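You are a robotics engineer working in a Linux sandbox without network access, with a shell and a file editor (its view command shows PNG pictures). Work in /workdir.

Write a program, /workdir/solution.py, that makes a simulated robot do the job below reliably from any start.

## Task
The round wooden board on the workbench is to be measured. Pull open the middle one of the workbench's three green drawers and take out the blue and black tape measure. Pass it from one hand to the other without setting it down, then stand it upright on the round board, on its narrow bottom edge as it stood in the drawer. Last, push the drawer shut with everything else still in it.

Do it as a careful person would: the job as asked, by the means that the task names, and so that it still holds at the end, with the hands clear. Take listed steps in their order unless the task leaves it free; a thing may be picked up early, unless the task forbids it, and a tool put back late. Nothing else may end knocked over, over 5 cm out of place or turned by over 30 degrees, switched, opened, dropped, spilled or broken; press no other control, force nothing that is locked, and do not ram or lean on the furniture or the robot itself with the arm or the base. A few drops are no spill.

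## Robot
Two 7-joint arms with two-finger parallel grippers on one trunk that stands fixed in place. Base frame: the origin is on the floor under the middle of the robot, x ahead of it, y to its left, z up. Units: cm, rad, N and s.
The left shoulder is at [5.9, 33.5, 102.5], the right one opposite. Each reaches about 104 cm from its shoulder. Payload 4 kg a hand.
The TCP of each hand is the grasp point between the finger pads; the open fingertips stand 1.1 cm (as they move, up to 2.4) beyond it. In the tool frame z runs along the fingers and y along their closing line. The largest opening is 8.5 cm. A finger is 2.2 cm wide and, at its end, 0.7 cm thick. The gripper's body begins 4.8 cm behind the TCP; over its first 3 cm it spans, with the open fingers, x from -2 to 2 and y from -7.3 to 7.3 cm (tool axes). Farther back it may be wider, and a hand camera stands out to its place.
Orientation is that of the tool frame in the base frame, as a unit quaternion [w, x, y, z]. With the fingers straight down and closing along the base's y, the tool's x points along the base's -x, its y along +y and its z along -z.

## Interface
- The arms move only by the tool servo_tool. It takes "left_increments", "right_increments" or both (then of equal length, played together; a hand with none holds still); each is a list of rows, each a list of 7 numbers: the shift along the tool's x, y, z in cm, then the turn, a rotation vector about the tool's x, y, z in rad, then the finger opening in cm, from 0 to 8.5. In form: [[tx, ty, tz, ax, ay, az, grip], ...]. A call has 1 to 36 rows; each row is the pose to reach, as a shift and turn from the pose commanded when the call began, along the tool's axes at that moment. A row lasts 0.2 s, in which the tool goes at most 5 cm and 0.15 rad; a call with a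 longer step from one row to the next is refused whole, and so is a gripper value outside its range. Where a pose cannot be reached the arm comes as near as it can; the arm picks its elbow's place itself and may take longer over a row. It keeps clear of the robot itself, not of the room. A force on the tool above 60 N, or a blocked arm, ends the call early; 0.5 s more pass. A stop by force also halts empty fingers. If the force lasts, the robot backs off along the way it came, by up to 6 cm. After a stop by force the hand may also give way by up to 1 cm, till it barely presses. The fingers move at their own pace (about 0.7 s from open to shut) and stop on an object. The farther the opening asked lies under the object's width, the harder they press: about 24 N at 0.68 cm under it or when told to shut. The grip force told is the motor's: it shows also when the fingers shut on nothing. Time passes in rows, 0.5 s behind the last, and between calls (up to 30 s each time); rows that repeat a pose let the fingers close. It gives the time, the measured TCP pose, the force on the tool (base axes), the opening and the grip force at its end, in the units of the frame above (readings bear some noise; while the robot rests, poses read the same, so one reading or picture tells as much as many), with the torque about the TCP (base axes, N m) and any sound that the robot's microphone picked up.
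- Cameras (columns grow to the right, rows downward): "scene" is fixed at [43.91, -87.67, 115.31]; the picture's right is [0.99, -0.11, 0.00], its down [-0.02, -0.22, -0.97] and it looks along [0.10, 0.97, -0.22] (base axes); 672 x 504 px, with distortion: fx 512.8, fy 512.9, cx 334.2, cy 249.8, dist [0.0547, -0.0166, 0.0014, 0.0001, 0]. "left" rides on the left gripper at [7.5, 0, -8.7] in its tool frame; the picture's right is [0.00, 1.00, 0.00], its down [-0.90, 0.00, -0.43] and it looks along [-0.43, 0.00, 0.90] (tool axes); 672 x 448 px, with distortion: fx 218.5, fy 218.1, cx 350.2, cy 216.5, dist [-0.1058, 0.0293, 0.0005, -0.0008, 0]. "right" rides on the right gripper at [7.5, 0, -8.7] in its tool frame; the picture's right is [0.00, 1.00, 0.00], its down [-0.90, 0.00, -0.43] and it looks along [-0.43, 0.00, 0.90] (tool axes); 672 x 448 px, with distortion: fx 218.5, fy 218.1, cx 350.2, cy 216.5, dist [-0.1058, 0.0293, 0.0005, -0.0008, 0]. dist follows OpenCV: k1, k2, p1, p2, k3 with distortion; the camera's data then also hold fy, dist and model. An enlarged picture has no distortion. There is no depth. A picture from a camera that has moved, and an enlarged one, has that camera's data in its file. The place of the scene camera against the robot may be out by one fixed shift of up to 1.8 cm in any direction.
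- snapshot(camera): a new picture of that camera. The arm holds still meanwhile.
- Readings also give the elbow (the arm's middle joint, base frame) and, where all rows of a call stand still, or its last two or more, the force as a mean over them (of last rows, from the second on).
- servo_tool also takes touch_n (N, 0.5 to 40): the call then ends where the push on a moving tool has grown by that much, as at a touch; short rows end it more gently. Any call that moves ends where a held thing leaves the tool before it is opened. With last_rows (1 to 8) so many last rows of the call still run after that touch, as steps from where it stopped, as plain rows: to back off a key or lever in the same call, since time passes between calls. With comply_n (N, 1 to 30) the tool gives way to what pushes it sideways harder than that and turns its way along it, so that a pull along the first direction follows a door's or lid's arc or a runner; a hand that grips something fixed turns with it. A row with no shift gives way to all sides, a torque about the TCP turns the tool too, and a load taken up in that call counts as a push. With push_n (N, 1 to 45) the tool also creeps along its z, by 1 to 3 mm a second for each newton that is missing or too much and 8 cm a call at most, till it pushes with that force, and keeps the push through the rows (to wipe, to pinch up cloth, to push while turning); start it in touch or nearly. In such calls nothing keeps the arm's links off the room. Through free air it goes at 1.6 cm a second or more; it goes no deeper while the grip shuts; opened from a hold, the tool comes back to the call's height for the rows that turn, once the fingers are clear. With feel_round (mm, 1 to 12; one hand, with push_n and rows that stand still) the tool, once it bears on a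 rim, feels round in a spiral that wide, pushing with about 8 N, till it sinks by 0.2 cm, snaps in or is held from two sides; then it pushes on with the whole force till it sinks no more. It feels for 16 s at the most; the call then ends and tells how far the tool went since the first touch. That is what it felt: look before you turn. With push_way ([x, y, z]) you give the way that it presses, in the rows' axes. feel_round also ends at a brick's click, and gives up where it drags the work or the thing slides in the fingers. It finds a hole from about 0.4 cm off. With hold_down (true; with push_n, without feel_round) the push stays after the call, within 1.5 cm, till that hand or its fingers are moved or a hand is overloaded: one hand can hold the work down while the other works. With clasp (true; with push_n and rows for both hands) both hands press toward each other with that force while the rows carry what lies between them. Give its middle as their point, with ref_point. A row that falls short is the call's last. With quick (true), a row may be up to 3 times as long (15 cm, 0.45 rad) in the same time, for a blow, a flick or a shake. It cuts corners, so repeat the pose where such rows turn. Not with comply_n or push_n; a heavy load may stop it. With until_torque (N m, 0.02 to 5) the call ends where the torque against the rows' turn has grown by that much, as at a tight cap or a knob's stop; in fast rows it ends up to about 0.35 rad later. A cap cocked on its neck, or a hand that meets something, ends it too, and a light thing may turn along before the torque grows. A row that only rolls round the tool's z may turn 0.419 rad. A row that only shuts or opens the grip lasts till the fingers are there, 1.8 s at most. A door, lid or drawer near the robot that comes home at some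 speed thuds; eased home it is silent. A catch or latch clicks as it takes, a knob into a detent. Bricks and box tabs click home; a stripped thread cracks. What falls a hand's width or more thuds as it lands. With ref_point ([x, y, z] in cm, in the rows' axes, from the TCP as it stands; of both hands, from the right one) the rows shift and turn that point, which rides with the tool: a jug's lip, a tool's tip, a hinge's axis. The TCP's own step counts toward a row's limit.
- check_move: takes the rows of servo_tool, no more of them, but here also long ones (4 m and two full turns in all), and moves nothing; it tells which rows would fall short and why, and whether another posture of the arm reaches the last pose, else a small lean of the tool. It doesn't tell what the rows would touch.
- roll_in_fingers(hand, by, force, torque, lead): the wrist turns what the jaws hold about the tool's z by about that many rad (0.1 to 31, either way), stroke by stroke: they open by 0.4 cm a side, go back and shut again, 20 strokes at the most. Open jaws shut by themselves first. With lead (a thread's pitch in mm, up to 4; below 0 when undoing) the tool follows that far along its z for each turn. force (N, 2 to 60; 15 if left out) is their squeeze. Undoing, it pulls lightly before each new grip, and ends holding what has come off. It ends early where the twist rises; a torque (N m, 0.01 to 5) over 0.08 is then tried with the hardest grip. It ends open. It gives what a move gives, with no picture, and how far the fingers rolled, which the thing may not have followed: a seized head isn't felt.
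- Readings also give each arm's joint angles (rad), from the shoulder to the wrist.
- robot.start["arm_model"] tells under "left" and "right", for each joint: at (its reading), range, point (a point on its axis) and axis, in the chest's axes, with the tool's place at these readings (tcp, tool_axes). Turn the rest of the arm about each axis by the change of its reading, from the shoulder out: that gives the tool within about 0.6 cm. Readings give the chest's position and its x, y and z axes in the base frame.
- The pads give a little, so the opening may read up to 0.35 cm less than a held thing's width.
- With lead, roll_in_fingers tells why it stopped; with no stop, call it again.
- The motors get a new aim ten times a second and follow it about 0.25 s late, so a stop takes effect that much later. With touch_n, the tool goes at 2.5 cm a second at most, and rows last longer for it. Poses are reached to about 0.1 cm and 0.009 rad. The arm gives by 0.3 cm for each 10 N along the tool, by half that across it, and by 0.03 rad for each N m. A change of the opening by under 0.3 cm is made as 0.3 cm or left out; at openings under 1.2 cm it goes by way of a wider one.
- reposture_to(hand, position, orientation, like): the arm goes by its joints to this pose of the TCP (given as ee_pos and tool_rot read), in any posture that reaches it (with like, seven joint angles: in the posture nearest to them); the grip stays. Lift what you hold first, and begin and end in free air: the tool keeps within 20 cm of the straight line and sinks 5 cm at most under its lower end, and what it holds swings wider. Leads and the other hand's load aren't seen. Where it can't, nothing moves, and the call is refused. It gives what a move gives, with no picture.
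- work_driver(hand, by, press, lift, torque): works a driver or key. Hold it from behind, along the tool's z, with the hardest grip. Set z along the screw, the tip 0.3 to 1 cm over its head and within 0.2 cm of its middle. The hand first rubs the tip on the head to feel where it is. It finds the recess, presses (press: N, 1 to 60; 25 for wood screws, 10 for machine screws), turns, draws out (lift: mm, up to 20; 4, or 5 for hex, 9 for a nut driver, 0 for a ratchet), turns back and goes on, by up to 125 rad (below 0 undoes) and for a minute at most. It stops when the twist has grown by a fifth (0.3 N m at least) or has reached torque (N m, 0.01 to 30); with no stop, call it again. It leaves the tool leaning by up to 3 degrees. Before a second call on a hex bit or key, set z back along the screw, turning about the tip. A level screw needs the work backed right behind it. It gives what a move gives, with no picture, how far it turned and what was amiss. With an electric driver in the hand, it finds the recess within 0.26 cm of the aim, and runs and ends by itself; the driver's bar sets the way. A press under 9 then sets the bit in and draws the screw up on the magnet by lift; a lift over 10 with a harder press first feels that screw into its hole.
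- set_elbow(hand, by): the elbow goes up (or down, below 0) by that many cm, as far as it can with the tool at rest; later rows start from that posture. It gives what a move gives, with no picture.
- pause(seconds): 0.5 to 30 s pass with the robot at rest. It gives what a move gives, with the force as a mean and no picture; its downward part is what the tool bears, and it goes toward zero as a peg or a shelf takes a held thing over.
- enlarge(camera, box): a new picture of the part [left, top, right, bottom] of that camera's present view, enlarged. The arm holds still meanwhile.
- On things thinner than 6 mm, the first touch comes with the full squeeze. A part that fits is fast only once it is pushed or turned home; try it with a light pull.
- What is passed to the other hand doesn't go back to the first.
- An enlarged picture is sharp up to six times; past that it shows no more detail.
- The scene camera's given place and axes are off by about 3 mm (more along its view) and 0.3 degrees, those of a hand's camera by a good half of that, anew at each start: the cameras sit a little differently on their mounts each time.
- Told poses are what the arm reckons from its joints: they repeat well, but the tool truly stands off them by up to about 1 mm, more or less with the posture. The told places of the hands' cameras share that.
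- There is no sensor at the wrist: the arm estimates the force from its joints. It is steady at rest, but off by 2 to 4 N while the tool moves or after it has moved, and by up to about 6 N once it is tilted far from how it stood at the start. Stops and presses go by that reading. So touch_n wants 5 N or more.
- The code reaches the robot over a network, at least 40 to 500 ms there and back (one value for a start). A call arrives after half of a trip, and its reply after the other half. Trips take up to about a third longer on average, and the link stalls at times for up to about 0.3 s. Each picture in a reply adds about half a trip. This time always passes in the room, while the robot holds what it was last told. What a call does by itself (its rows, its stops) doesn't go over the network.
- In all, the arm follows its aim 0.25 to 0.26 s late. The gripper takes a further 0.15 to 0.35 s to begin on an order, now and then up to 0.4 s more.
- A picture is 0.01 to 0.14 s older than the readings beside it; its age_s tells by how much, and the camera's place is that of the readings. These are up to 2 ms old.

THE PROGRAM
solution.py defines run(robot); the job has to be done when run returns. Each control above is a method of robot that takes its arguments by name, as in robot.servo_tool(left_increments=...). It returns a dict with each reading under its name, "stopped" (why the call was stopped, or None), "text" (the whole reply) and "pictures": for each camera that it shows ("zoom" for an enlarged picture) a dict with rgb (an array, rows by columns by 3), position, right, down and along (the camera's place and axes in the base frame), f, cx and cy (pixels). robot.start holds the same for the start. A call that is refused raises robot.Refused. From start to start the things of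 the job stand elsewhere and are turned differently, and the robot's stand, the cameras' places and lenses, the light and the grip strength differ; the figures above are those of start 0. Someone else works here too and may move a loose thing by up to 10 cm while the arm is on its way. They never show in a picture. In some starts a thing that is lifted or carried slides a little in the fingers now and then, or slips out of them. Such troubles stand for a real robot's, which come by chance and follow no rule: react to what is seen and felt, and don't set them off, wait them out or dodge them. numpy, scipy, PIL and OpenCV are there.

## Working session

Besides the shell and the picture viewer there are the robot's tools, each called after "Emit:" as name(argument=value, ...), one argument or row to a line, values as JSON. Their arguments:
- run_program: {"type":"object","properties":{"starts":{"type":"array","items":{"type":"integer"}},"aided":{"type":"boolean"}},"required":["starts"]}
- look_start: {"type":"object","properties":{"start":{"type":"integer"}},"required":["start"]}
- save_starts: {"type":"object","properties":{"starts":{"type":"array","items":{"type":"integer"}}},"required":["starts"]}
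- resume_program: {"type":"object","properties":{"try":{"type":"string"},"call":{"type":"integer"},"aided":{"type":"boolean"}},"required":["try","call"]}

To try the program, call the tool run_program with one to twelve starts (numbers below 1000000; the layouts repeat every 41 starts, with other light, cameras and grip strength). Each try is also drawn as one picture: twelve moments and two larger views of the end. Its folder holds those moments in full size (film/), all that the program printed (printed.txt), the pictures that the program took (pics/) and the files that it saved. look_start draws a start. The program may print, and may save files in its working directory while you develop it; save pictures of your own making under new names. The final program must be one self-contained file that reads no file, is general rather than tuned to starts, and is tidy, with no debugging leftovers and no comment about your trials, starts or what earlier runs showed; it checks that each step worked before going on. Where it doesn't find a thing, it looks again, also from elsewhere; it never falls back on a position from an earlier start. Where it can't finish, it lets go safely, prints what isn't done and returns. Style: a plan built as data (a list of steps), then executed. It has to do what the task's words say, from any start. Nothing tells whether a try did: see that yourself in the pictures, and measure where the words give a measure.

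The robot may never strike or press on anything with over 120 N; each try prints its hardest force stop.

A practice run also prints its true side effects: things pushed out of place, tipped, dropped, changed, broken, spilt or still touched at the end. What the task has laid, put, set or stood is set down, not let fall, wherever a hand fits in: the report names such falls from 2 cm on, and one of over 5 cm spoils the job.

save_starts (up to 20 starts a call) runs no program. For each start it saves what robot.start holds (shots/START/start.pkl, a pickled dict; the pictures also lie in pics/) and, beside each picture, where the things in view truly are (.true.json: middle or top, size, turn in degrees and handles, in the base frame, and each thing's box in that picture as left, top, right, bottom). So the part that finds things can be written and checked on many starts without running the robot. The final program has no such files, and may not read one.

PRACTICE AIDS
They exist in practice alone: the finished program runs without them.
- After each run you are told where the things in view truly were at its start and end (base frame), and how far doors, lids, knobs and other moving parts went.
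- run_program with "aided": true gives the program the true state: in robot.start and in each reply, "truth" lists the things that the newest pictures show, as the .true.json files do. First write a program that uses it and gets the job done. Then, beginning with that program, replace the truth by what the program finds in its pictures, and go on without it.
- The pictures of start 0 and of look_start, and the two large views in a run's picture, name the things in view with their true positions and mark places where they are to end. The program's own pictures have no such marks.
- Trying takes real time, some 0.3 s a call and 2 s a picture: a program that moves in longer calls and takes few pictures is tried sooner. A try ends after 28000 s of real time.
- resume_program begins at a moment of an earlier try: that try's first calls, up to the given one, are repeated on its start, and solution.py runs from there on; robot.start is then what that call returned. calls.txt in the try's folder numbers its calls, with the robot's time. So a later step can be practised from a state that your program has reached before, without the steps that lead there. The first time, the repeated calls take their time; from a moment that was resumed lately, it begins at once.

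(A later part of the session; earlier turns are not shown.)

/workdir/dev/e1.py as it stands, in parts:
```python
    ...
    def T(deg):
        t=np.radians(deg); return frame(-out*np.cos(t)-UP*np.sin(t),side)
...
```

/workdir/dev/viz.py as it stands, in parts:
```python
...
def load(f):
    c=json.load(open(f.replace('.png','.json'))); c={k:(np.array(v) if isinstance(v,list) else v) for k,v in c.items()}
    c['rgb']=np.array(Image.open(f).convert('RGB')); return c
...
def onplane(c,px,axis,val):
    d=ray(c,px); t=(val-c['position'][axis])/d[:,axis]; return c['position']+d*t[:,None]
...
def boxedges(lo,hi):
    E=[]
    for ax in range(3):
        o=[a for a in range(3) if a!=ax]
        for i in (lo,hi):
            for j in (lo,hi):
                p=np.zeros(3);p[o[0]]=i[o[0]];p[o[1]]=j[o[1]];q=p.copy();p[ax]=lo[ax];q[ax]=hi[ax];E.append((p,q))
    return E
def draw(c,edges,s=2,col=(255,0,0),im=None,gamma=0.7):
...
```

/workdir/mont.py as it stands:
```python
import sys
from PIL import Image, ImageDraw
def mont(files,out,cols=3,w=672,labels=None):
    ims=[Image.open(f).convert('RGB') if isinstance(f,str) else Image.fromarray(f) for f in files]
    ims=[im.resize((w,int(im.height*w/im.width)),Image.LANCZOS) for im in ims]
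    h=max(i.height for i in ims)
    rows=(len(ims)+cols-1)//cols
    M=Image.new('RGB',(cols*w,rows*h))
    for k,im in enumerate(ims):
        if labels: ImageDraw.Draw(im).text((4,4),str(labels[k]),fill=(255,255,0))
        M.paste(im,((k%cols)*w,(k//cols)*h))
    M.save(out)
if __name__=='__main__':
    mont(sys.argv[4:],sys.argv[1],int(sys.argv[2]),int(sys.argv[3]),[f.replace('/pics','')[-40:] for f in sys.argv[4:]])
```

View /workdir/m.png

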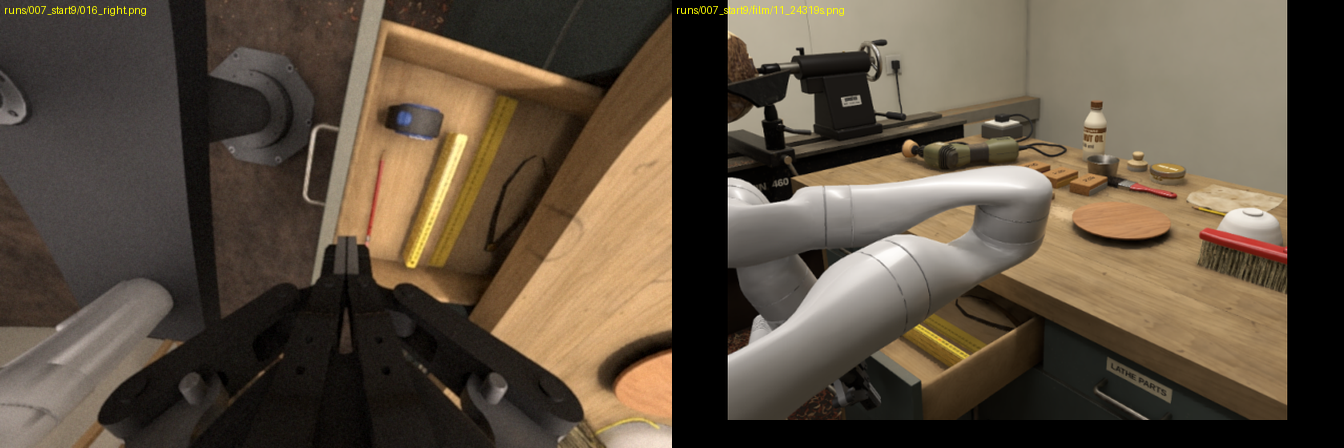

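```bash
cd /workdir && cat > dev/kin.py <<'E'
import numpy as np
from scipy.spatial.transform import Rotation as Rot
class Arm:
    def __init__(s,m,chest,axes):
        A=np.array(axes,float).T
        s.at=np.array(m['at']); s.lo,s.hi=np.array(m['range']).T
        s.pt=np.array(m['point'])@A.T+chest; ax=np.array(m['axis'])@A.T; s.ax=ax/np.linalg.norm(ax,axis=1,keepdims=True)
        s.tcp=A@np.array(m['tcp'])+chest; s.R0=Rot.from_matrix(A@np.array(m['tool_axes']).T).as_matrix()
    def fk(s,q):
        q=np.atleast_2d(q); n=len(q); R=np.tile(np.eye(3),(n,1,1)); t=np.zeros((n,3)); P=np.zeros((n,7,3)); Z=np.zeros((n,7,3))
        for i in range(7):
            P[:,i]=R@s.pt[i]+t; Z[:,i]=R@s.ax[i]
            R=R@Rot.from_rotvec(np.outer(q[:,i]-s.at[i],s.ax[i])).as_matrix(); t=P[:,i]-R@s.pt[i]
        return R@s.tcp+t,R@s.R0,P,Z
    def step(s,q,p,R,lam=1e-4,L=100.):
        p0,R0,P,Z=s.fk(q)
        e=np.c_[(p-p0)/L,Rot.from_matrix(R@R0.transpose(0,2,1)).as_rotvec()]
        J=np.concatenate([np.cross(Z,p0[:,None]-P)/L,Z],2).transpose(0,2,1)
        return q+(J.transpose(0,2,1)@np.linalg.solve(J@J.transpose(0,2,1)+lam*np.eye(6),e[...,None]))[...,0]
E
cat > t.py <<'E'
import sys,pickle; sys.path.insert(0,'dev')
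from kin import *; from base import *
s=pickle.load(open('shots/0/start.pkl','rb'))
a=Arm(s['arm_model']['right'],np.array(s['chest position']),s['chest axes'])
np.set_printoptions(precision=2,suppress=True,linewidth=200)
Q=np.array([s['right_joint angles'],[-0.026, 0.3, -0.663, 1.73, 0.197, 1.185, 0.881],[0.951, 0.948, -0.162, 2.154, 2.033, 1.052, -1.456],[0.827, 1.108, -0.087, 1.97, 2.217, 0.986, -1.452],[0.939, 1.114, -0.161, 2.098, 2.115, 1.121, -1.552],[0.906, 0.916, -0.311, 2.19, 1.876, 0.824, -1.349],[0.995, 0.871, -0.407, 2.264, 1.721, 0.78, -1.375],[1.025, 0.717, -0.487, 2.285, 1.471, 0.784, -1.199],[-0.162, 0.71, -1.415, 1.613, 0.714, 1.435, 0.257],[0.021, 1.105, -1.555, 1.513, 1.1, 1.585, 1.607]])
p,R,P,Z=a.fk(Q); print(p)
for i in range(len(Q)-1):
    q=Q[i:i+1]; rv=Rot.from_matrix(R[i].T@R[i+1]).as_rotvec()
    for t in np.linspace(0,1,40):
        for _ in range(2): q=a.step(q,p[i]+(p[i+1]-p[i])*t,R[i]@Rot.from_rotvec(rv*t).as_matrix())
    print(Q[i+1],q[0]-Q[i+1],P[i+1,3],a.fk(q)[2][0,3])
print(a.fk(np.zeros(7)))
b=Arm(s['arm_model']['left'],np.array(s['chest position']),s['chest axes']); print(b.fk(np.zeros(7)))
E
python3 t.py
```

```text
[[ 41.94 -18.84 107.98]
 [ 39.89 -14.99  99.97]
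 [ 48.19  -1.94  78.27]
 [ 56.32  -1.98  72.51]
 [ 48.7   -1.88  72.55]
 [ 38.41  -1.88  72.76]
 [ 29.3   -2.02  72.74]
 [ 25.97  -2.17  77.74]
 [ 39.96  -8.03 100.08]
 [ 44.04  -2.    91.95]]
[-0.03  0.3  -0.66  1.73  0.2   1.19  0.88] [-0.01  0.   -0.01 -0.    0.    0.   -0.  ] [ 18.04 -33.97 142.79] [ 18.12 -34.07 142.76]
[ 0.95  0.95 -0.16  2.15  2.03  1.05 -1.46] [ 0.04 -0.01  0.05  0.    0.   -0.04 -0.02] [ 26.26  -5.53 127.11] [ 25.08  -4.85 127.28]
[ 0.83  1.11 -0.09  1.97  2.22  0.99 -1.45] [-0.  0. -0. -0. -0.  0.  0.] [ 31.87  -5.66 121.31] [ 31.94  -5.72 121.31]
[ 0.94  1.11 -0.16  2.1   2.12  1.12 -1.55] [ 0.01 -0.    0.01  0.   -0.   -0.01 -0.01] [ 28.71  -2.87 121.13] [ 28.43  -2.69 121.18]
[ 0.91  0.92 -0.31  2.19  1.88  0.82 -1.35] [-0.  0. -0. -0. -0.  0.  0.] [ 26.96  -7.16 128.26] [ 26.96  -7.16 128.26]
[ 0.99  0.87 -0.41  2.26  1.72  0.78 -1.38] [-0.01  0.   -0.01 -0.    0.    0.01  0.  ] [ 23.93  -6.44 129.77] [ 24.1   -6.5  129.71]
[ 1.02  0.72 -0.49  2.29  1.47  0.78 -1.2 ] [ 0. -0.  0.  0. -0. -0.  0.] [ 20.75  -9.86 134.39] [ 20.74  -9.86 134.4 ]
[-0.16  0.71 -1.42  1.61  0.71  1.44  0.26] [ 0.14 -0.23  0.44  0.   -0.3  -0.17  0.29] [ 32.43 -38.38 134.8 ] [ 24.82 -34.18 140.11]
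[ 0.02  1.1  -1.55  1.51  1.1   1.58  1.61] [-0. -0.  0. -0. -0. -0.  0.] [ 43.33 -33.35 121.95] [ 43.31 -33.35 121.99]
(array([[  6.01, -32.86, 206.93]]), array([[[-1.,  0., -0.],
        [-0., -1., -0.],
        [-0., -0.,  1.]]]), array([[[  6.  , -32.99,  89.64],
        [  6.01, -33.53, 102.48],
        [  6.  , -34.16, 123.51],
        [  6.01, -33.53, 144.55],
        [  6.  , -32.89, 165.39],
        [  6.  , -32.87, 175.98],
        [  6.  , -32.86, 192.73]]]), array([[[ 0.,  0.,  1.],
        [-0.,  1.,  0.],
        [ 0.,  0., -1.],
        [-0.,  1.,  0.],
        [ 0., -0., -1.],
        [-0.,  1.,  0.],
        [ 0.,  0., -1.]]]))
(array([[  5.96,  32.88, 206.94]]), array([[[-1.,  0., -0.],
        [-0., -1., -0.],
        [-0., -0.,  1.]]]), array([[[  5.98,  33.01,  89.64],
        [  5.98,  33.55, 102.48],
        [  5.98,  34.19, 123.52],
        [  5.98,  33.54, 144.56],
        [  5.97,  32.91, 165.4 ],
        [  5.97,  32.89, 175.99],
        [  5.97,  32.88, 192.74]]]), array([[[ 0.,  0., -1.],
        [-0.,  1.,  0.],
        [-0., -0.,  1.],
        [-0.,  1.,  0.],
        [-0., -0.,  1.],
        [-0.,  1.,  0.],
        [-0., -0.,  1.]]]))
```

```bash
cd /workdir; cat > t.py <<'E'
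import sys; sys.path.insert(0,'dev')
from viz import *
from mont import mont
ims=[]
for f,H in [('runs/005_start0/pics/020_right',[56.3,-2,0]),('shots/26/pics/000_scene',None),('shots/14/pics/000_scene','14'),('shots/0/pics/000_left',[56.3,-2,0]),('shots/2/pics/000_scene',[51.3,3,0]),('shots/0/pics/000_right',[56.3,-2,0])]:
    c=load(f+'.png')
    E1=boxedges([-14,-42,85.6],[13,42,89.6])+[(np.array([-6,0,89.6]),np.array([-6,0,160.]))]
    im=draw(c,E1)
    if H is not None:
        M=np.eye(3)
        if H=='14': H=[80.8,15.3,0]; M=np.array([[.7071,.7071,0],[-.7071,.7071,0],[0,0,1]])
        E=boxedges([1.2,-60,81],[65,60,85])+boxedges([3.7,-18.4,66.5],[3.7,18.4,79.6])+[(np.array([0,v-5.5,72.5]),np.array([0,v+5.5,72.5])) for v in(-37.2,0,37.2)]+boxedges([-75,70,75],[45,100,118])
        draw(c,[(M@p+H,M@q+H) for p,q in E],im=im,col=(0,255,255))
    ims.append(im)
mont(ims,'m.png',2,900)
E
python3 t.py
```

```text
(no output)
```

View /workdir/m.png

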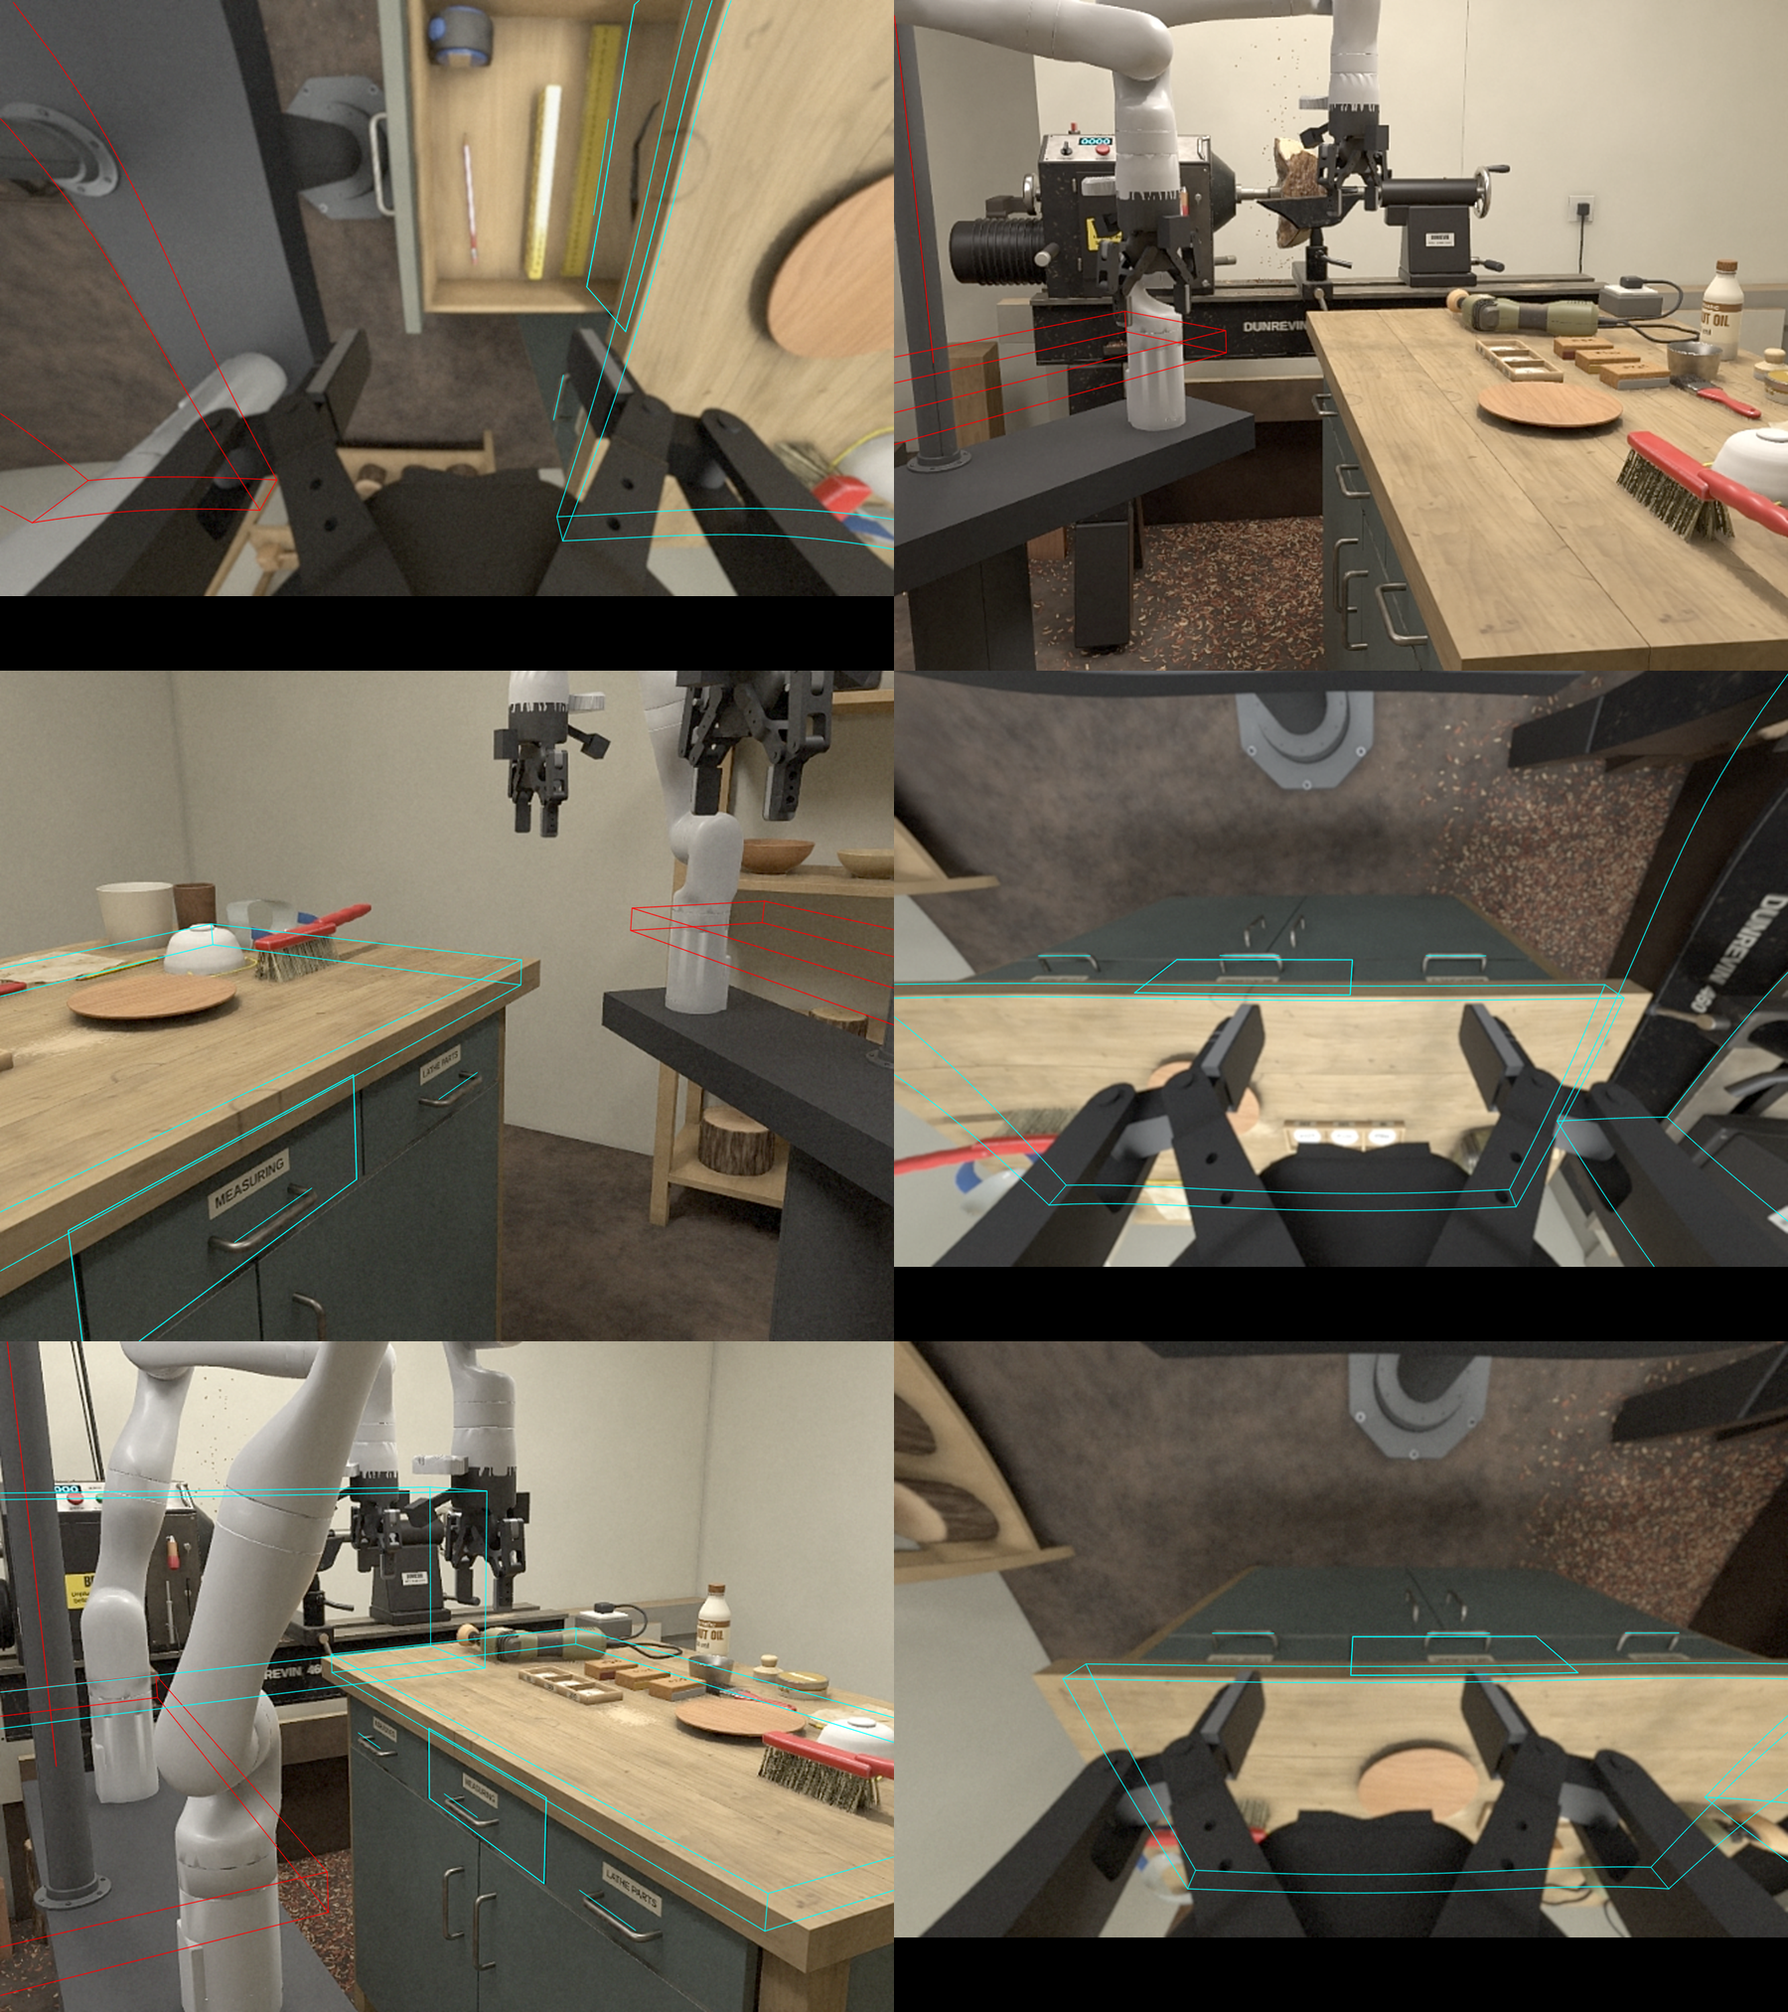

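```bash
cd /workdir; cat > t.py <<'E'
import sys; sys.path.insert(0,'dev')
from viz import *
np.set_printoptions(precision=1,suppress=True)
k=900/672
c=load('shots/26/pics/000_scene.png'); print(onplane(c,np.array([[362,417],[295,402],[45,465]])/k,2,74), onplane(c,np.array([[362,455]])/k,1,46))
print('26 bench',onplane(c,np.array([[417,313],[571,662]])/k,2,85),'board',onplane(c,np.array([[660,407]])/k,2,87))
c=load('shots/14/pics/000_scene.png'); print(onplane(c,np.array([[608,323]])/k,2,74))
c=load('runs/005_start0/pics/020_right.png'); print(onplane(c,np.array([[238,0],[270,170],[305,330]])/k,2,74),onplane(c,np.array([[280,0],[300,170],[325,330]])/k,0,16))
c=load('shots/0/pics/000_left.png'); print(onplane(c,np.array([[763,325],[400,325],[100,325]])/k,2,85))
c=load('shots/0/pics/000_right.png'); print(onplane(c,np.array([[142,333]])/k,2,85))
E
python3 t.py
```

```text
[[16.3 45.2 74. ]
 [ 0.3 44.1 74. ]
 [-6.1 -0.6 74. ]] [[15.4 46.  66.4]]
26 bench [[ -0.1  80.4  85. ]
 [ 91.5 -11.9  85. ]] board [[72.5 44.7 87. ]]
[[ 16.4 -43.9  74. ]]
[[ 18.3  13.5  74. ]
 [ 17.3  -1.7  74. ]
 [ 16.4 -23.6  74. ]] [[ 16.   18.4  61.8]
 [ 16.   -2.2  65.1]
 [ 16.  -27.4  68.1]]
[[ 56.9  62.5  85. ]
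 [ 56.5   8.5  85. ]
 [ 57.1 -38.2  85. ]]
[[ 56.5 -65.7  85. ]]
```

```bash
cd /workdir && cat > dev/a_head.py <<'E'
"""Take the tape measure from the middle drawer, pass it to the other hand, stand it on the round board, shut the drawer.

Lengths are in cm. The bench frame has its origin on the floor under the shut middle drawer's handle, x into the
bench and y along it to the left. The tape frame has its origin in the middle of the reel, x toward the blade's hook,
y across the case and z up.
"""
import itertools

import cv2
import numpy as np
from scipy.optimize import least_squares
from scipy.spatial.transform import Rotation

HANDS = ("left", "right")
OTHER = {"left": "right", "right": "left"}
X, Y, Z = np.eye(3)


class Failed(Exception):
    """A step that could not be done."""


# ---------------------------------------------------------------- poses (4 x 4 matrices)

def unit(v):
    v = np.asarray(v, float)
    return v / np.linalg.norm(v, axis=-1, keepdims=True)


def pose(position=(0, 0, 0), axes=None):
    T = np.eye(4)
    T[:3, 3] = position
    if axes is not None:
        T[:3, :3] = axes
    return T


def turn(axis, degrees):
    return pose(axes=Rotation.from_rotvec(np.radians(degrees) * np.asarray(axis, float)).as_matrix())


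def aimed(position, z, x):
    """The pose with this z axis and its x axis as near to the given one as it can be."""
    z = unit(z)
    x = unit(np.asarray(x, float) - z * np.dot(x, z))
    return pose(position, np.column_stack([x, np.cross(z, x), z]))


def flat(x, y, heading, z=0.0):
    return pose((x, y, z)) @ turn(Z, heading)


def heading_of(v):
    return float(np.degrees(np.arctan2(v[1], v[0])))


def inv(T):
    return np.linalg.inv(T)


def carry(T, points):
    return np.asarray(points, float) @ np.swapaxes(T[..., :3, :3], -1, -2) + (
        T[:3, 3] if T.ndim == 2 else T[..., None, :3, 3])


def backed(T, distance):
    return T @ pose((0, 0, -distance))


def raised(T, height):
    return pose((0, 0, height)) @ T


def gap(A, B):
    """Distance and angle (rad) between two poses."""
    D = inv(A) @ B
    return float(np.linalg.norm(D[:3, 3])), float(Rotation.from_matrix(D[:3, :3]).magnitude())


def between(A, B, shares):
    shares = np.asarray(shares, float)[:, None]
    twist = Rotation.from_matrix(A[:3, :3].T @ B[:3, :3]).as_rotvec()
    T = np.tile(A, (len(shares), 1, 1))
    T[:, :3, :3] = A[:3, :3] @ Rotation.from_rotvec(shares * twist).as_matrix()
    T[:, :3, 3] += shares * (B[:3, 3] - A[:3, 3])
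    return T


def box_distance(points, boxes):
    """Signed distance of points (..., 3) to the nearest of the boxes, each given as (low corner, high corner)."""
    nearest = np.full(points.shape[:-1], np.inf)
    for low, high in boxes:
        d = np.maximum(np.subtract(low, points), points - high)
        nearest = np.minimum(nearest, np.linalg.norm(np.maximum(d, 0), axis=-1) + np.minimum(d.max(-1), 0))
    return nearest


# ---------------------------------------------------------------- the arms

class Arm:
    """The kinematics of one arm, worked out for many postures at once."""

    def __init__(self, start, hand):
        model = start["arm_model"][hand]
        chest = pose(start["chest position"], np.array(start["chest axes"]).T)
        self.low, self.high = np.array(model["range"]).T
        self.points = carry(chest, model["point"])
        self.axes = unit(np.array(model["axis"]) @ chest[:3, :3].T)
        self.tool = chest @ aimed(model["tcp"], model["tool_axes"][2], model["tool_axes"][0])
        self.tool, self.points, self.axes = (a[0] for a in self.forward(-np.array([model["at"]])))
        self.signs = np.sign(self.axes.sum(1))
        self.shoulder = self.points[1]
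        self.upper, self.fore = np.linalg.norm(self.points[[3, 5]] - self.points[[1, 3]], axis=1)
        self.hand = np.linalg.norm(self.tool[:3, 3] - self.points[5])

    def forward(self, q):
        """Tool poses, joint places and joint axes for the joint angles q (n, 7)."""
        T = np.tile(np.eye(4), (len(q), 1, 1))
        points, axes = np.empty((2, len(q), 7, 3))
        for i, (point, axis) in enumerate(zip(self.points, self.axes)):
            R = T[:, :3, :3]
            points[:, i], axes[:, i] = R @ point + T[:, :3, 3], R @ axis
            K = np.cross(np.eye(3), axis)
            angle = q[:, i, None, None]
            T[:, :3, :3] = R @ (np.eye(3) + np.sin(angle) * K + (1 - np.cos(angle)) * (K @ K))
            T[:, :3, 3] = points[:, i] - T[:, :3, :3] @ point
        return T @ self.tool, points, axes

    def approach(self, q, goals, rounds):
        """Move each posture toward its goal pose with the least joint motion; also gives the miss that is left (m, rad)."""
        for left in range(rounds, -1, -1):
            T, points, axes = self.forward(q)
            D = goals[:, :3, :3] @ T[:, :3, :3].transpose(0, 2, 1)
            twist = np.column_stack([D[:, 2, 1] - D[:, 1, 2], D[:, 0, 2] - D[:, 2, 0], D[:, 1, 0] - D[:, 0, 1]]) / 2
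            miss = np.hstack([(goals[:, :3, 3] - T[:, :3, 3]) / 100, twist])
            if not left:
                return q, np.linalg.norm(miss, axis=1)
            Jt = np.concatenate([np.cross(axes, T[:, None, :3, 3] - points) / 100, axes], 2)
            step = (Jt @ np.linalg.solve(Jt.transpose(0, 2, 1) @ Jt + 1e-4 * np.eye(6), miss[..., None]))[..., 0]
            q = q + step / np.maximum(1, np.abs(step).max(1, keepdims=True) / 0.5)

    def postures(self, goal, swivels=np.arange(-75, 76, 15)):
        """Postures that reach a pose with the elbow swung by these angles from its highest place, wrist either way."""
        line = goal[:3, 3] - goal[:3, 2] * self.hand - self.shoulder
        span = np.linalg.norm(line)
        if not abs(self.upper - self.fore) + 5 < span < self.upper + self.fore - 0.5:
            return np.empty((0, 7))
        lift = np.arccos((self.upper ** 2 + span ** 2 - self.fore ** 2) / (2 * self.upper * span))
        bend = np.arccos((span ** 2 - self.upper ** 2 - self.fore ** 2) / (2 * self.upper * self.fore))
        base = Rotation.from_matrix(aimed((0, 0, 0), line, -Z)[:3, :3])
        upper = base * Rotation.from_euler("ZY", [(np.radians(s), -lift) for s in swivels])
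        fore = upper * Rotation.from_euler("Y", bend)
        wrist = (fore.inv() * Rotation.from_matrix(goal[:3, :3] @ self.tool[:3, :3].T)).as_euler("ZYZ")
        arm = np.column_stack([upper.as_euler("ZYZ"), np.full(len(swivels), bend)])
        q = np.vstack([np.hstack([arm, wrist]), np.hstack([arm, wrist * (1, -1, 1) + (np.pi, 0, np.pi)])]) * self.signs
        q, miss = self.approach((q + np.pi) % (2 * np.pi) - np.pi, np.tile(goal, (len(q), 1, 1)), 4)
        return q[(miss < 2e-3) & (self.slack(q) > 0.05)]

    def slack(self, q):
        return np.minimum(q - self.low, self.high - q).min(-1)
E
cat > dev/e1.py <<'E'
import pickle
class Bot:
    def __init__(s,robot):
        s.r=robot; s.last=robot.start; s.n=0; s.arm={h:Arm(robot.start,h) for h in HANDS}
        s.grip={h:8.5 for h in HANDS}
    def call(s,name,**kw):
        s.n+=1
        if s.n>150: raise RuntimeError('budget')
        r=getattr(s.r,name)(**kw)
        if 'left_ee_pos' in r: s.last=r
        return r
    def pose(s,h):
        w,x,y,z=s.last[h+'_tool_rot']; return pose(s.last[h+'_ee_pos'],Rotation.from_quat([x,y,z,w]).as_matrix())
    def move(s,h,T=None,grip=None,v=4.,w=.12,hold=0,say=False,**kw):
        T0=s.pose(h); T=T0 if T is None else T
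        if grip is not None: s.grip[h]=grip
        d,a=gap(T0,T); n=min(36-hold,max(1,int(np.ceil(max(d/v,a/w)))))
        rows=[[*map(float,D[:3,3]),*map(float,Rotation.from_matrix(D[:3,:3]).as_rotvec()),s.grip[h]] for D in inv(T0)@between(T0,T,np.arange(1,n+1)/n)]
        r=s.call('servo_tool',**{h+'_increments':rows+[rows[-1]]*hold},**kw)
        d,a=gap(s.pose(h),T)
        if say or ((d>.5 or a>.03) and not kw): print('MISS',round(d,2),round(a,3),r['stopped'],[l for l in r['text'].split('\n') if not l.startswith(('left_','right_','chest'))])
        return r
    def repo(s,h,T,sw=0):
        q0=np.array(s.last[h+'_joint angles']); Q=s.arm[h].postures(T,[sw]); q=Q[np.argmin(np.abs(Q-q0).sum(1))]
        x,y,z,w=Rotation.from_matrix(T[:3,:3]).as_quat(); t=s.last['t']
        r=s.call('reposture_to',hand=h,position=T[:3,3].tolist(),orientation=[float(w),float(x),float(y),float(z)],like=q.tolist())
        print('repo',np.round(q-q0,2),np.round(q-r[h+'_joint angles'],2),r['t']-t,[l for l in r['text'].split('\n') if not l.startswith(('left_','right_','chest'))])
CAM=aimed((7.5,0,-8.7),(-0.4314,0,0.9022),Y)
def run(robot):
    b=Bot(robot)
    dr=[t for t in robot.start['truth'] if t['name']=='measuring drawer'][0]
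    H=np.array(dr['handles'][0])
    def T(p,deg):
        t=np.radians(deg); return aimed(p,X*np.cos(t)-Z*np.sin(t),Y)
    D=lambda p:aimed(p,-Z,-X)
    b.move('left',D([35,45,110]))
    b.repo('right',backed(T(H+Z*10,50),10),0)
    b.move('right',backed(T(H,35),10),grip=3.5)
    b.move('right',T(H,35),v=1.5,hold=1)
    b.move('right',grip=0)
    b.move('right',T(H-X*8,35),v=1.0)
    b.move('right',T(H-X*26,55),v=1.0)
    b.move('right',grip=2.5)
    b.move('right',backed(b.pose('right'),8),v=2)
    b.move('right',raised(b.pose('right'),12),grip=0)
    b.repo('right',D(H-X*10+Z*22),0)
    r=b.call('snapshot',camera='right')
    g=lambda n:[t for t in r['truth'] if t['name']==n][0]
    H2=np.array(g('measuring drawer')['handles'][0]); tp=np.array(g('tape measure')['centre']); print(g('tape measure'),H2)
    def P(u,v,z,O=H2): return np.array([O[0]+u,O[1]+v,z])
    def probe(name,p,d,L):
        b.move('right',D([p[0],p[1],max(p[2],88)])); b.move('right',D(p),hold=1)
        r=b.move('right',D(p+d*L),v=0.15,touch_n=5,say=name=='walltop')
        print(name,np.round(b.pose('right')[:3,3]-[H2[0],H2[1],0],2),r['right_force'],r['stopped'])
        b.move('right',D(p)); b.move('right',D([p[0],p[1],max(p[2],88)]))
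    probe('walltop',P(15,-16.8,81.5),-Z,4)
    probe('floor',P(15.5,-5,72.5),-Z,3)
    probe('inner side',P(15.5,-14,78.5),-Y,3)
    probe('paneltop',P(4.4,0,83.5),-Z,3)
    probe('benchtop',P(8,0,89,H),-Z,3)
    probe('tapetop',np.array([tp[0],tp[1],79]),-Z,3)
    G=lambda z:flat(tp[0],tp[1],g('tape measure')['yaw']-180,z)@D((0,0,0))
    b.move('right',G(86),grip=5)
    b.move('right',G(74.6),v=0.5,touch_n=10)
    r0=b.move('right',grip=0,hold=2); print(r0['right_gripper_width'],r0['right_grip_force'],r0['right_force'])
    r0=b.move('right',G(100),v=2); print(r0['right_gripper_width'],r0['right_grip_force'],r0['right_force'])
    b.call('snapshot',camera='right')
    b.move('right',D([66,5,100]))
    c=np.array([66,5,98.])
    look=unit([0,-1,-0.1])
    b.repo('left',aimed(c-look*20,look,-X)@inv(CAM),0)
    for yaw in (0,45,90,135,180):
        b.move('right',flat(66,5,yaw,100)@D((0,0,0)))
        r=b.call('enlarge',camera='left',box=[245,130,455,270]); print(yaw,[t for t in r['truth'] if t['name']=='tape measure'],b.pose('right')[:3,3])
E
cat dev/a_head.py dev/e1.py > solution.py; cat > t.py <<'E'
import pickle
from solution import *
s=pickle.load(open('shots/9/start.pkl','rb'))
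np.set_printoptions(precision=2,suppress=True,linewidth=200)
for h in HANDS:
    a=Arm(s,h); b=Bot(type('R',(),{'start':s})); print(a.signs,a.upper,a.fore,a.hand); print(s[h+'_joint angles']); print(a.postures(b.pose(h),[-30,0,30]))
c=np.array([66,5,98.]); look=unit([0,-1,-0.1]); print(b.arm['left'].postures(aimed(c-look*20,look,-X)@inv(CAM),[0]))
E
python3 t.py
```

```text
[-1.  1.  1.  1.  1.  1.  1.] 42.07970750154701 31.449577972879272 30.95000930145254
[-0.152, 0.325, -0.824, 1.41, 0.237, 1.508, 2.48]
[[-0.32  0.44 -1.17  1.41  0.4   1.56  2.32]
 [ 0.43  0.23  0.    1.43 -0.    1.48  2.71]
 [-0.32  0.43 -1.17  1.41 -2.74 -1.56 -0.82]
 [ 1.25  0.36  1.2   1.46  2.8  -1.55 -0.06]]
[ 1.  1. -1.  1. -1.  1. -1.] 42.07268309010315 31.446958089794943 30.950033538882774
[-0.302, 0.304, -0.927, 1.51, 0.243, 1.449, 2.51]
[[ 0.39  0.19  0.01  1.53 -0.    1.42  2.76]
 [-0.45  0.42 -1.25  1.51  0.4   1.5   2.35]
 [ 1.31  0.35  1.3   1.56  2.81 -1.49  0.  ]
 [-0.45  0.42 -1.25  1.51 -2.74 -1.5  -0.8 ]]
[[-0.17  1.39  0.    1.08 -1.66  1.95  2.43]
 [-0.17  1.39  0.    1.08  1.48 -1.95 -0.72]]
```

Emit:
run_program(
  starts=[9],
  aided=true,
)

```text
start 9: the program crashed; ended at 106 s after 49 calls; force stops 0; side effects: tape is still touched; picture: runs/008_start9/film.png
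truly, at the start (base frame, cm): measuring drawer middle [81.9, -2.0, 71.5], slid to 0.0 (shut 0.0, open 32.0); cherry cheese board middle [93.6, -16.6, 86.0], turned 151.0 degrees
truly, at the end (base frame, cm): 
truly, parts that move: measuring drawer slides from 0 (shut) to 320 (open) mm: 0 at the start, 0 to 259.4 on the way, 259.3 at the end; lathe parts drawer slides from 0 (shut) to 320 (open) mm: 0 at the start, 0 to 0 on the way, 0 at the end; timber cupboard door turns from 0 (shut) to 105 (open) degrees: 0 at the start, 0 to 0 on the way, 0 at the end; abrasives drawer slides from 0 (shut) to 320 (open) mm: 0 at the start, 0 to 0 on the way, 0 at the end; finishes cupboard door turns from 0 (shut) to 105 (open) degrees: 0 at the start, 0 to 0 on the way, 0 at the end
s far along as the tool got"]
walltop [ 15.05 -16.81  79.67] [-0.8, -1.3, 0.1] stopped in row 16 (right hand): the force on the tool changed by as much as was asked; the commanded pose now lies on the row's line, as far along as the tool got
floor [15.51 -5.04 70.95] [1.0, -1.4, 1.0] stopped in row 14 (right hand): the force on the tool changed by as much as was asked; the commanded pose now lies on the row's line, as far along as the tool got
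inner side [ 15.56 -14.8   78.51] [-0.6, -0.4, -1.4] stopped in row 8 (right hand): the force on the tool changed by as much as was asked; the commanded pose now lies on the row's line, as far along as the tool got
paneltop [ 4.440e+00 -1.000e-02  8.237e+01] [0.7, -0.7, 0.1] stopped in row 11 (right hand): the force on the tool changed by as much as was asked; the commanded pose now lies on the row's line, as far along as the tool got
benchtop [ 3.391e+01 -3.000e-02  8.732e+01] [0.9, -3.3, 1.2] stopped in row 14 (right hand): the force on the tool changed by as much as was asked; the commanded pose now lies on the row's line, as far along as the tool got
tapetop [13.02  8.76 77.66] [-0.2, -0.4, -1.0] stopped in row 12 (right hand): the force on the tool changed by as much as was asked; the commanded pose now lies on the row's line, as far along as the tool got
3.2 40.4 [0.4, -0.7, 0.5]
3.2 40.5 [0.9, -1.7, -4.2]
MISS 4.0 0.01 None ['t: 105.3', 'right hand out of reach, approached as far as the arm can: row 4 (row 4: joint 4 at its end (1 is at the shoulder); short by 0.5 cm and 0.0 rad)', "right joints allow a turn about the tool's z of: [5.585, -0.524]"]
Traceback (most recent call last):
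  File "solution.py", line 231, in run
    b.repo('left',aimed(c-look*20,look,-X)@inv(CAM),0)
    ~~~~~~^^^^^^^^^^^^^^^^^^^^^^^^^^^^^^^^^^^^^^^^^^^^
  File "solution.py", line 186, in repo
    r=s.call('reposture_to',hand=h,position=T[:3,3].tolist(),orientation=[float(w),float(x),float(y),float(z)],like=q.tolist())
  File "solution.py", line 169, in call
    r=getattr(s.r,name)(**kw)
Refused: it found no way there; nothing moved
```

```bash
cd /workdir; head -6 runs/008_start9/printed.txt | cut -c1-500; cat runs/008_start9/calls.txt | tr '\n' ';' | sed 's/ s servo_tool//g'
```

```text
repo [ 1.12  0.26  0.94  0.38 -2.12 -1.96  0.3 ] [ 0.04 -0.    0.05 -0.   -0.04  0.02  0.03] 7.1 ['t: 10.2']
repo [-0.42  0.28  0.42 -0.92  2.05  2.08  0.07] [ 0. -0.  0.  0.  0.  0. -0.] 7.599999999999998 ['t: 35.8']
{'name': 'tape measure', 'centre': [48.4, 6.8, 71.9], 'size': [7.2, 3.2, 6.7], 'yaw': -177.0, 'tilt': 1, 'foot_top_z': [68.6, 75.3]} [35.4 -2.  72.5]
MISS 2.17 0.008 stopped in row 16 (right hand): the force on the tool changed by as much as was asked; the commanded pose now lies on the row's line, as far along as the tool got ['t: 43.0', "right joints allow a turn about the tool's z of: [6.283, -1.222]", "stopped in row 16 (right hand): the force on the tool changed by as much as was asked; the commanded pose now lies on the row's line, as far along as the tool got"]
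walltop [ 15.05 -16.81  79.67] [-0.8, -1.3, 0.1] stopped in row 16 (right hand): the force on the tool changed by as much as was asked; the commanded pose now lies on the row's line, as far along as the tool got
floor [15.51 -5.04 70.95] [1.0, -1.4, 1.0] stopped in row 14 (right hand): the force on the tool changed by as much as was asked; the commanded pose now lies on the row's line, as far along as the tool got
1 3.1;2 10.2 s reposture_to;3 12.1;4 14.5;5 16.0;6 18.3;7 22.9;8 25.0;9 26.7;10 28.2;11 35.8 s reposture_to;12 36.0 s snapshot;13 37.8;14 39.1;15 43.0;16 43.9;17 45.2;18 46.4;19 48.1;20 51.6;21 52.5;22 54.1;23 55.4;24 56.9;25 59.3;26 60.2;27 62.2;28 63.9;29 65.2;30 68.2;31 69.2;32 70.3;33 73.6;34 74.7;35 78.2;36 79.1;37 80.0;38 82.9;39 84.5;40 87.7;41 88.6;42 90.6;43 92.0;44 97.3;45 99.2;46 102.5;47 102.7 s snapshot;48 105.3;
```

```bash
cd /workdir && python3 - <<'E'
s=open('dev/e1.py').read()
s=s[:s.index('def run(robot)')]
open('dev/bot.py','w').write(s)
open('dev/e2.py','w').write('''
def run(robot):
    import json
    b=Bot(robot); b.grip['right']=0
    D=lambda p:aimed(p,-Z,-X)
    b.move('right',D([50,-8,100]))
    c=np.array([50,-8,98.]); look=unit([0.35,-1,-0.15])
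    b.move('left',aimed([40,30,108],[0.3,-1,-1],[-1,0,0.]))
    b.move('left',aimed(c-look*19,look,-X)@inv(CAM))
    for yaw in (20,55,90,110,155,200):
        b.move('right',flat(50,-8,yaw,100)@D((0,0,0)))
        r=b.call('enlarge',camera='left',box=[260,126,440,306]); print(json.dumps([yaw,[t for t in r['truth'] if t['name']=='tape measure'],b.pose('right').round(4).tolist()]))
''')
E
cat dev/a_head.py dev/bot.py dev/e2.py > solution.py; python3 - <<'E'
import pickle
from solution import *
s=pickle.load(open('shots/9/start.pkl','rb'))
np.set_printoptions(precision=2,suppress=True,linewidth=200)
c=np.array([50,-8,98.]); look=unit([0.35,-1,-0.15]); T=aimed(c-look*19,look,-X)@inv(CAM); print(T); print(Arm(s,'left').postures(T))
E
```

```text
[[-0.14 -0.94  0.3  47.41]
 [ 0.27 -0.32 -0.91 -0.16]
 [ 0.95 -0.05  0.3  96.13]
 [ 0.    0.    0.    1.  ]]
[[-0.61  1.72 -1.06  2.13 -1.69  0.74 -2.56]
 [-0.51  1.56 -0.88  2.13 -1.72  0.99 -2.61]
 [-0.38  1.42 -0.69  2.13 -1.76  1.24 -2.67]
 [-0.22  1.31 -0.48  2.14 -1.82  1.49 -2.72]
 [-0.04  1.23 -0.24  2.14 -1.88  1.74 -2.8 ]
 [ 0.16  1.2   0.01  2.15 -1.97  1.97 -2.89]
 [-0.61  1.72 -1.06  2.12  1.46 -0.74  0.57]
 [-0.51  1.56 -0.88  2.13  1.42 -0.99  0.52]
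 [-0.38  1.42 -0.69  2.13  1.38 -1.24  0.47]
 [-0.22  1.31 -0.48  2.14  1.33 -1.49  0.41]
 [-0.04  1.23 -0.24  2.14  1.26 -1.73  0.34]
 [ 0.16  1.2   0.01  2.15  1.17 -1.97  0.25]]
```

```bash
cd /workdir && sed -i "s/look,-X)@inv(CAM))/look,X)@inv(CAM))/; s/aimed(\[40,30,108\],\[0.3,-1,-1\],\[-1,0,0.\])/aimed([42,20,104],[0.3,-0.5,-1],[1,-1,0.])/" dev/e2.py && python3 - <<'E'
import pickle
from solution import *
s=pickle.load(open('shots/9/start.pkl','rb'))
np.set_printoptions(precision=2,suppress=True,linewidth=200)
a=Arm(s,'left'); q=np.array([[-1.62,0.32,-1.75,1.69,0.31,1.51,2.98]]); T0=a.forward(q)[0][0]
c=np.array([50,-8,98.]); look=unit([0.35,-1,-0.15])
for sg in (1,-1):
  T=aimed(c-look*19,look,sg*X)@inv(CAM); print(T[:3,0])
  q1=q;T1=T0
  for G in (aimed([42,20,104],[0.3,-0.5,-1],[-1,-1,0.]),T):
    for P in between(T1,G,np.linspace(0,1,30)): q1,m=a.approach(q1,P[None],2)
    T1=G; print(q1,m)
E
```

```text
[-0.14  0.54 -0.83]
[[-1.37  0.22 -1.54  2.01 -0.26  0.81  2.41]] [0.]
[[-0.57  0.72 -1.34  2.07  0.59  0.07  3.46]] [0.]
[-0.14  0.27  0.95]
[[-1.37  0.22 -1.54  2.01 -0.26  0.81  2.41]] [0.]
[[-0.74  2.27 -1.56  2.12 -0.45 -0.03  2.7 ]] [0.]
```

```bash
cd /workdir && python3 - <<'E'
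s=open('dev/bot.py').read()
s=s.replace("CAM=","""    def swing(s,h,q,n):
        q0=np.array(s.last[h+'_joint angles'])
        for k in range(1,n+1):
            qk=q0+(q-q0)*k/n; T=s.arm[h].forward(qk[None])[0][0]
            x,y,z,w=Rotation.from_matrix(T[:3,:3]).as_quat(); t=s.last['t']
            r=s.call('reposture_to',hand=h,position=T[:3,3].tolist(),orientation=[float(w),float(x),float(y),float(z)],like=qk.tolist())
            print('swing',np.round((q-q0)/n,2),np.round(qk-r[h+'_joint angles'],2),round(r['t']-t,1))
CAM=""")
open('dev/bot.py','w').write(s)
s=open('dev/e2.py').read().split('\n')
s=[l for l in s if "b.move('left'" not in l]
i=[k for k,l in enumerate(s) if 'for yaw' in l][0]
s.insert(i,"    b.swing('left',b.arm['left'].postures(aimed(c-look*19,look,X)@inv(CAM),[-45])[0],3)")
open('dev/e2.py','w').write('\n'.join(s))
E
cat dev/a_head.py dev/bot.py dev/e2.py > solution.py;  python3 - <<'E'
import pickle
from solution import *
s=pickle.load(open('shots/9/start.pkl','rb'))
np.set_printoptions(precision=2,suppress=True,linewidth=200)
a=Arm(s,'left'); q=np.array([-1.62,0.32,-1.75,1.69,0.31,1.51,2.98])
c=np.array([50,-8,98.]); look=unit([0.35,-1,-0.15])
Q=a.postures(aimed(c-look*19,look,X)@inv(CAM),[-45]); print(Q)
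print(a.forward(np.linspace(q,Q[0],10))[0][:,:3,3])
E
```

```text
[[-0.58  0.74 -1.35  2.08 -2.31 -0.08  0.08]]
[[ 35.07  39.83 110.06]
 [ 37.53  28.22 110.09]
 [ 39.12  18.07 113.31]
 [ 40.89  10.58 118.17]
 [ 43.58   5.93 122.64]
 [ 47.19   3.47 124.83]
 [ 50.85   2.16 123.5 ]
 [ 53.05   1.11 118.48]
 [ 52.23  -0.04 110.73]
 [ 47.41  -1.05 102.09]]
```

```bash
cd /workdir && sed -i "s/b.move('right',D(\[50,-8,100\]))/b.move('right',D([50,-28,100]))/; s/look\*19/look*24/; s/box=\[260,126,440,306\]/box=[275,130,425,270]/" dev/e2.py && cat dev/a_head.py dev/bot.py dev/e2.py > solution.py
```

```text
(no output)
```

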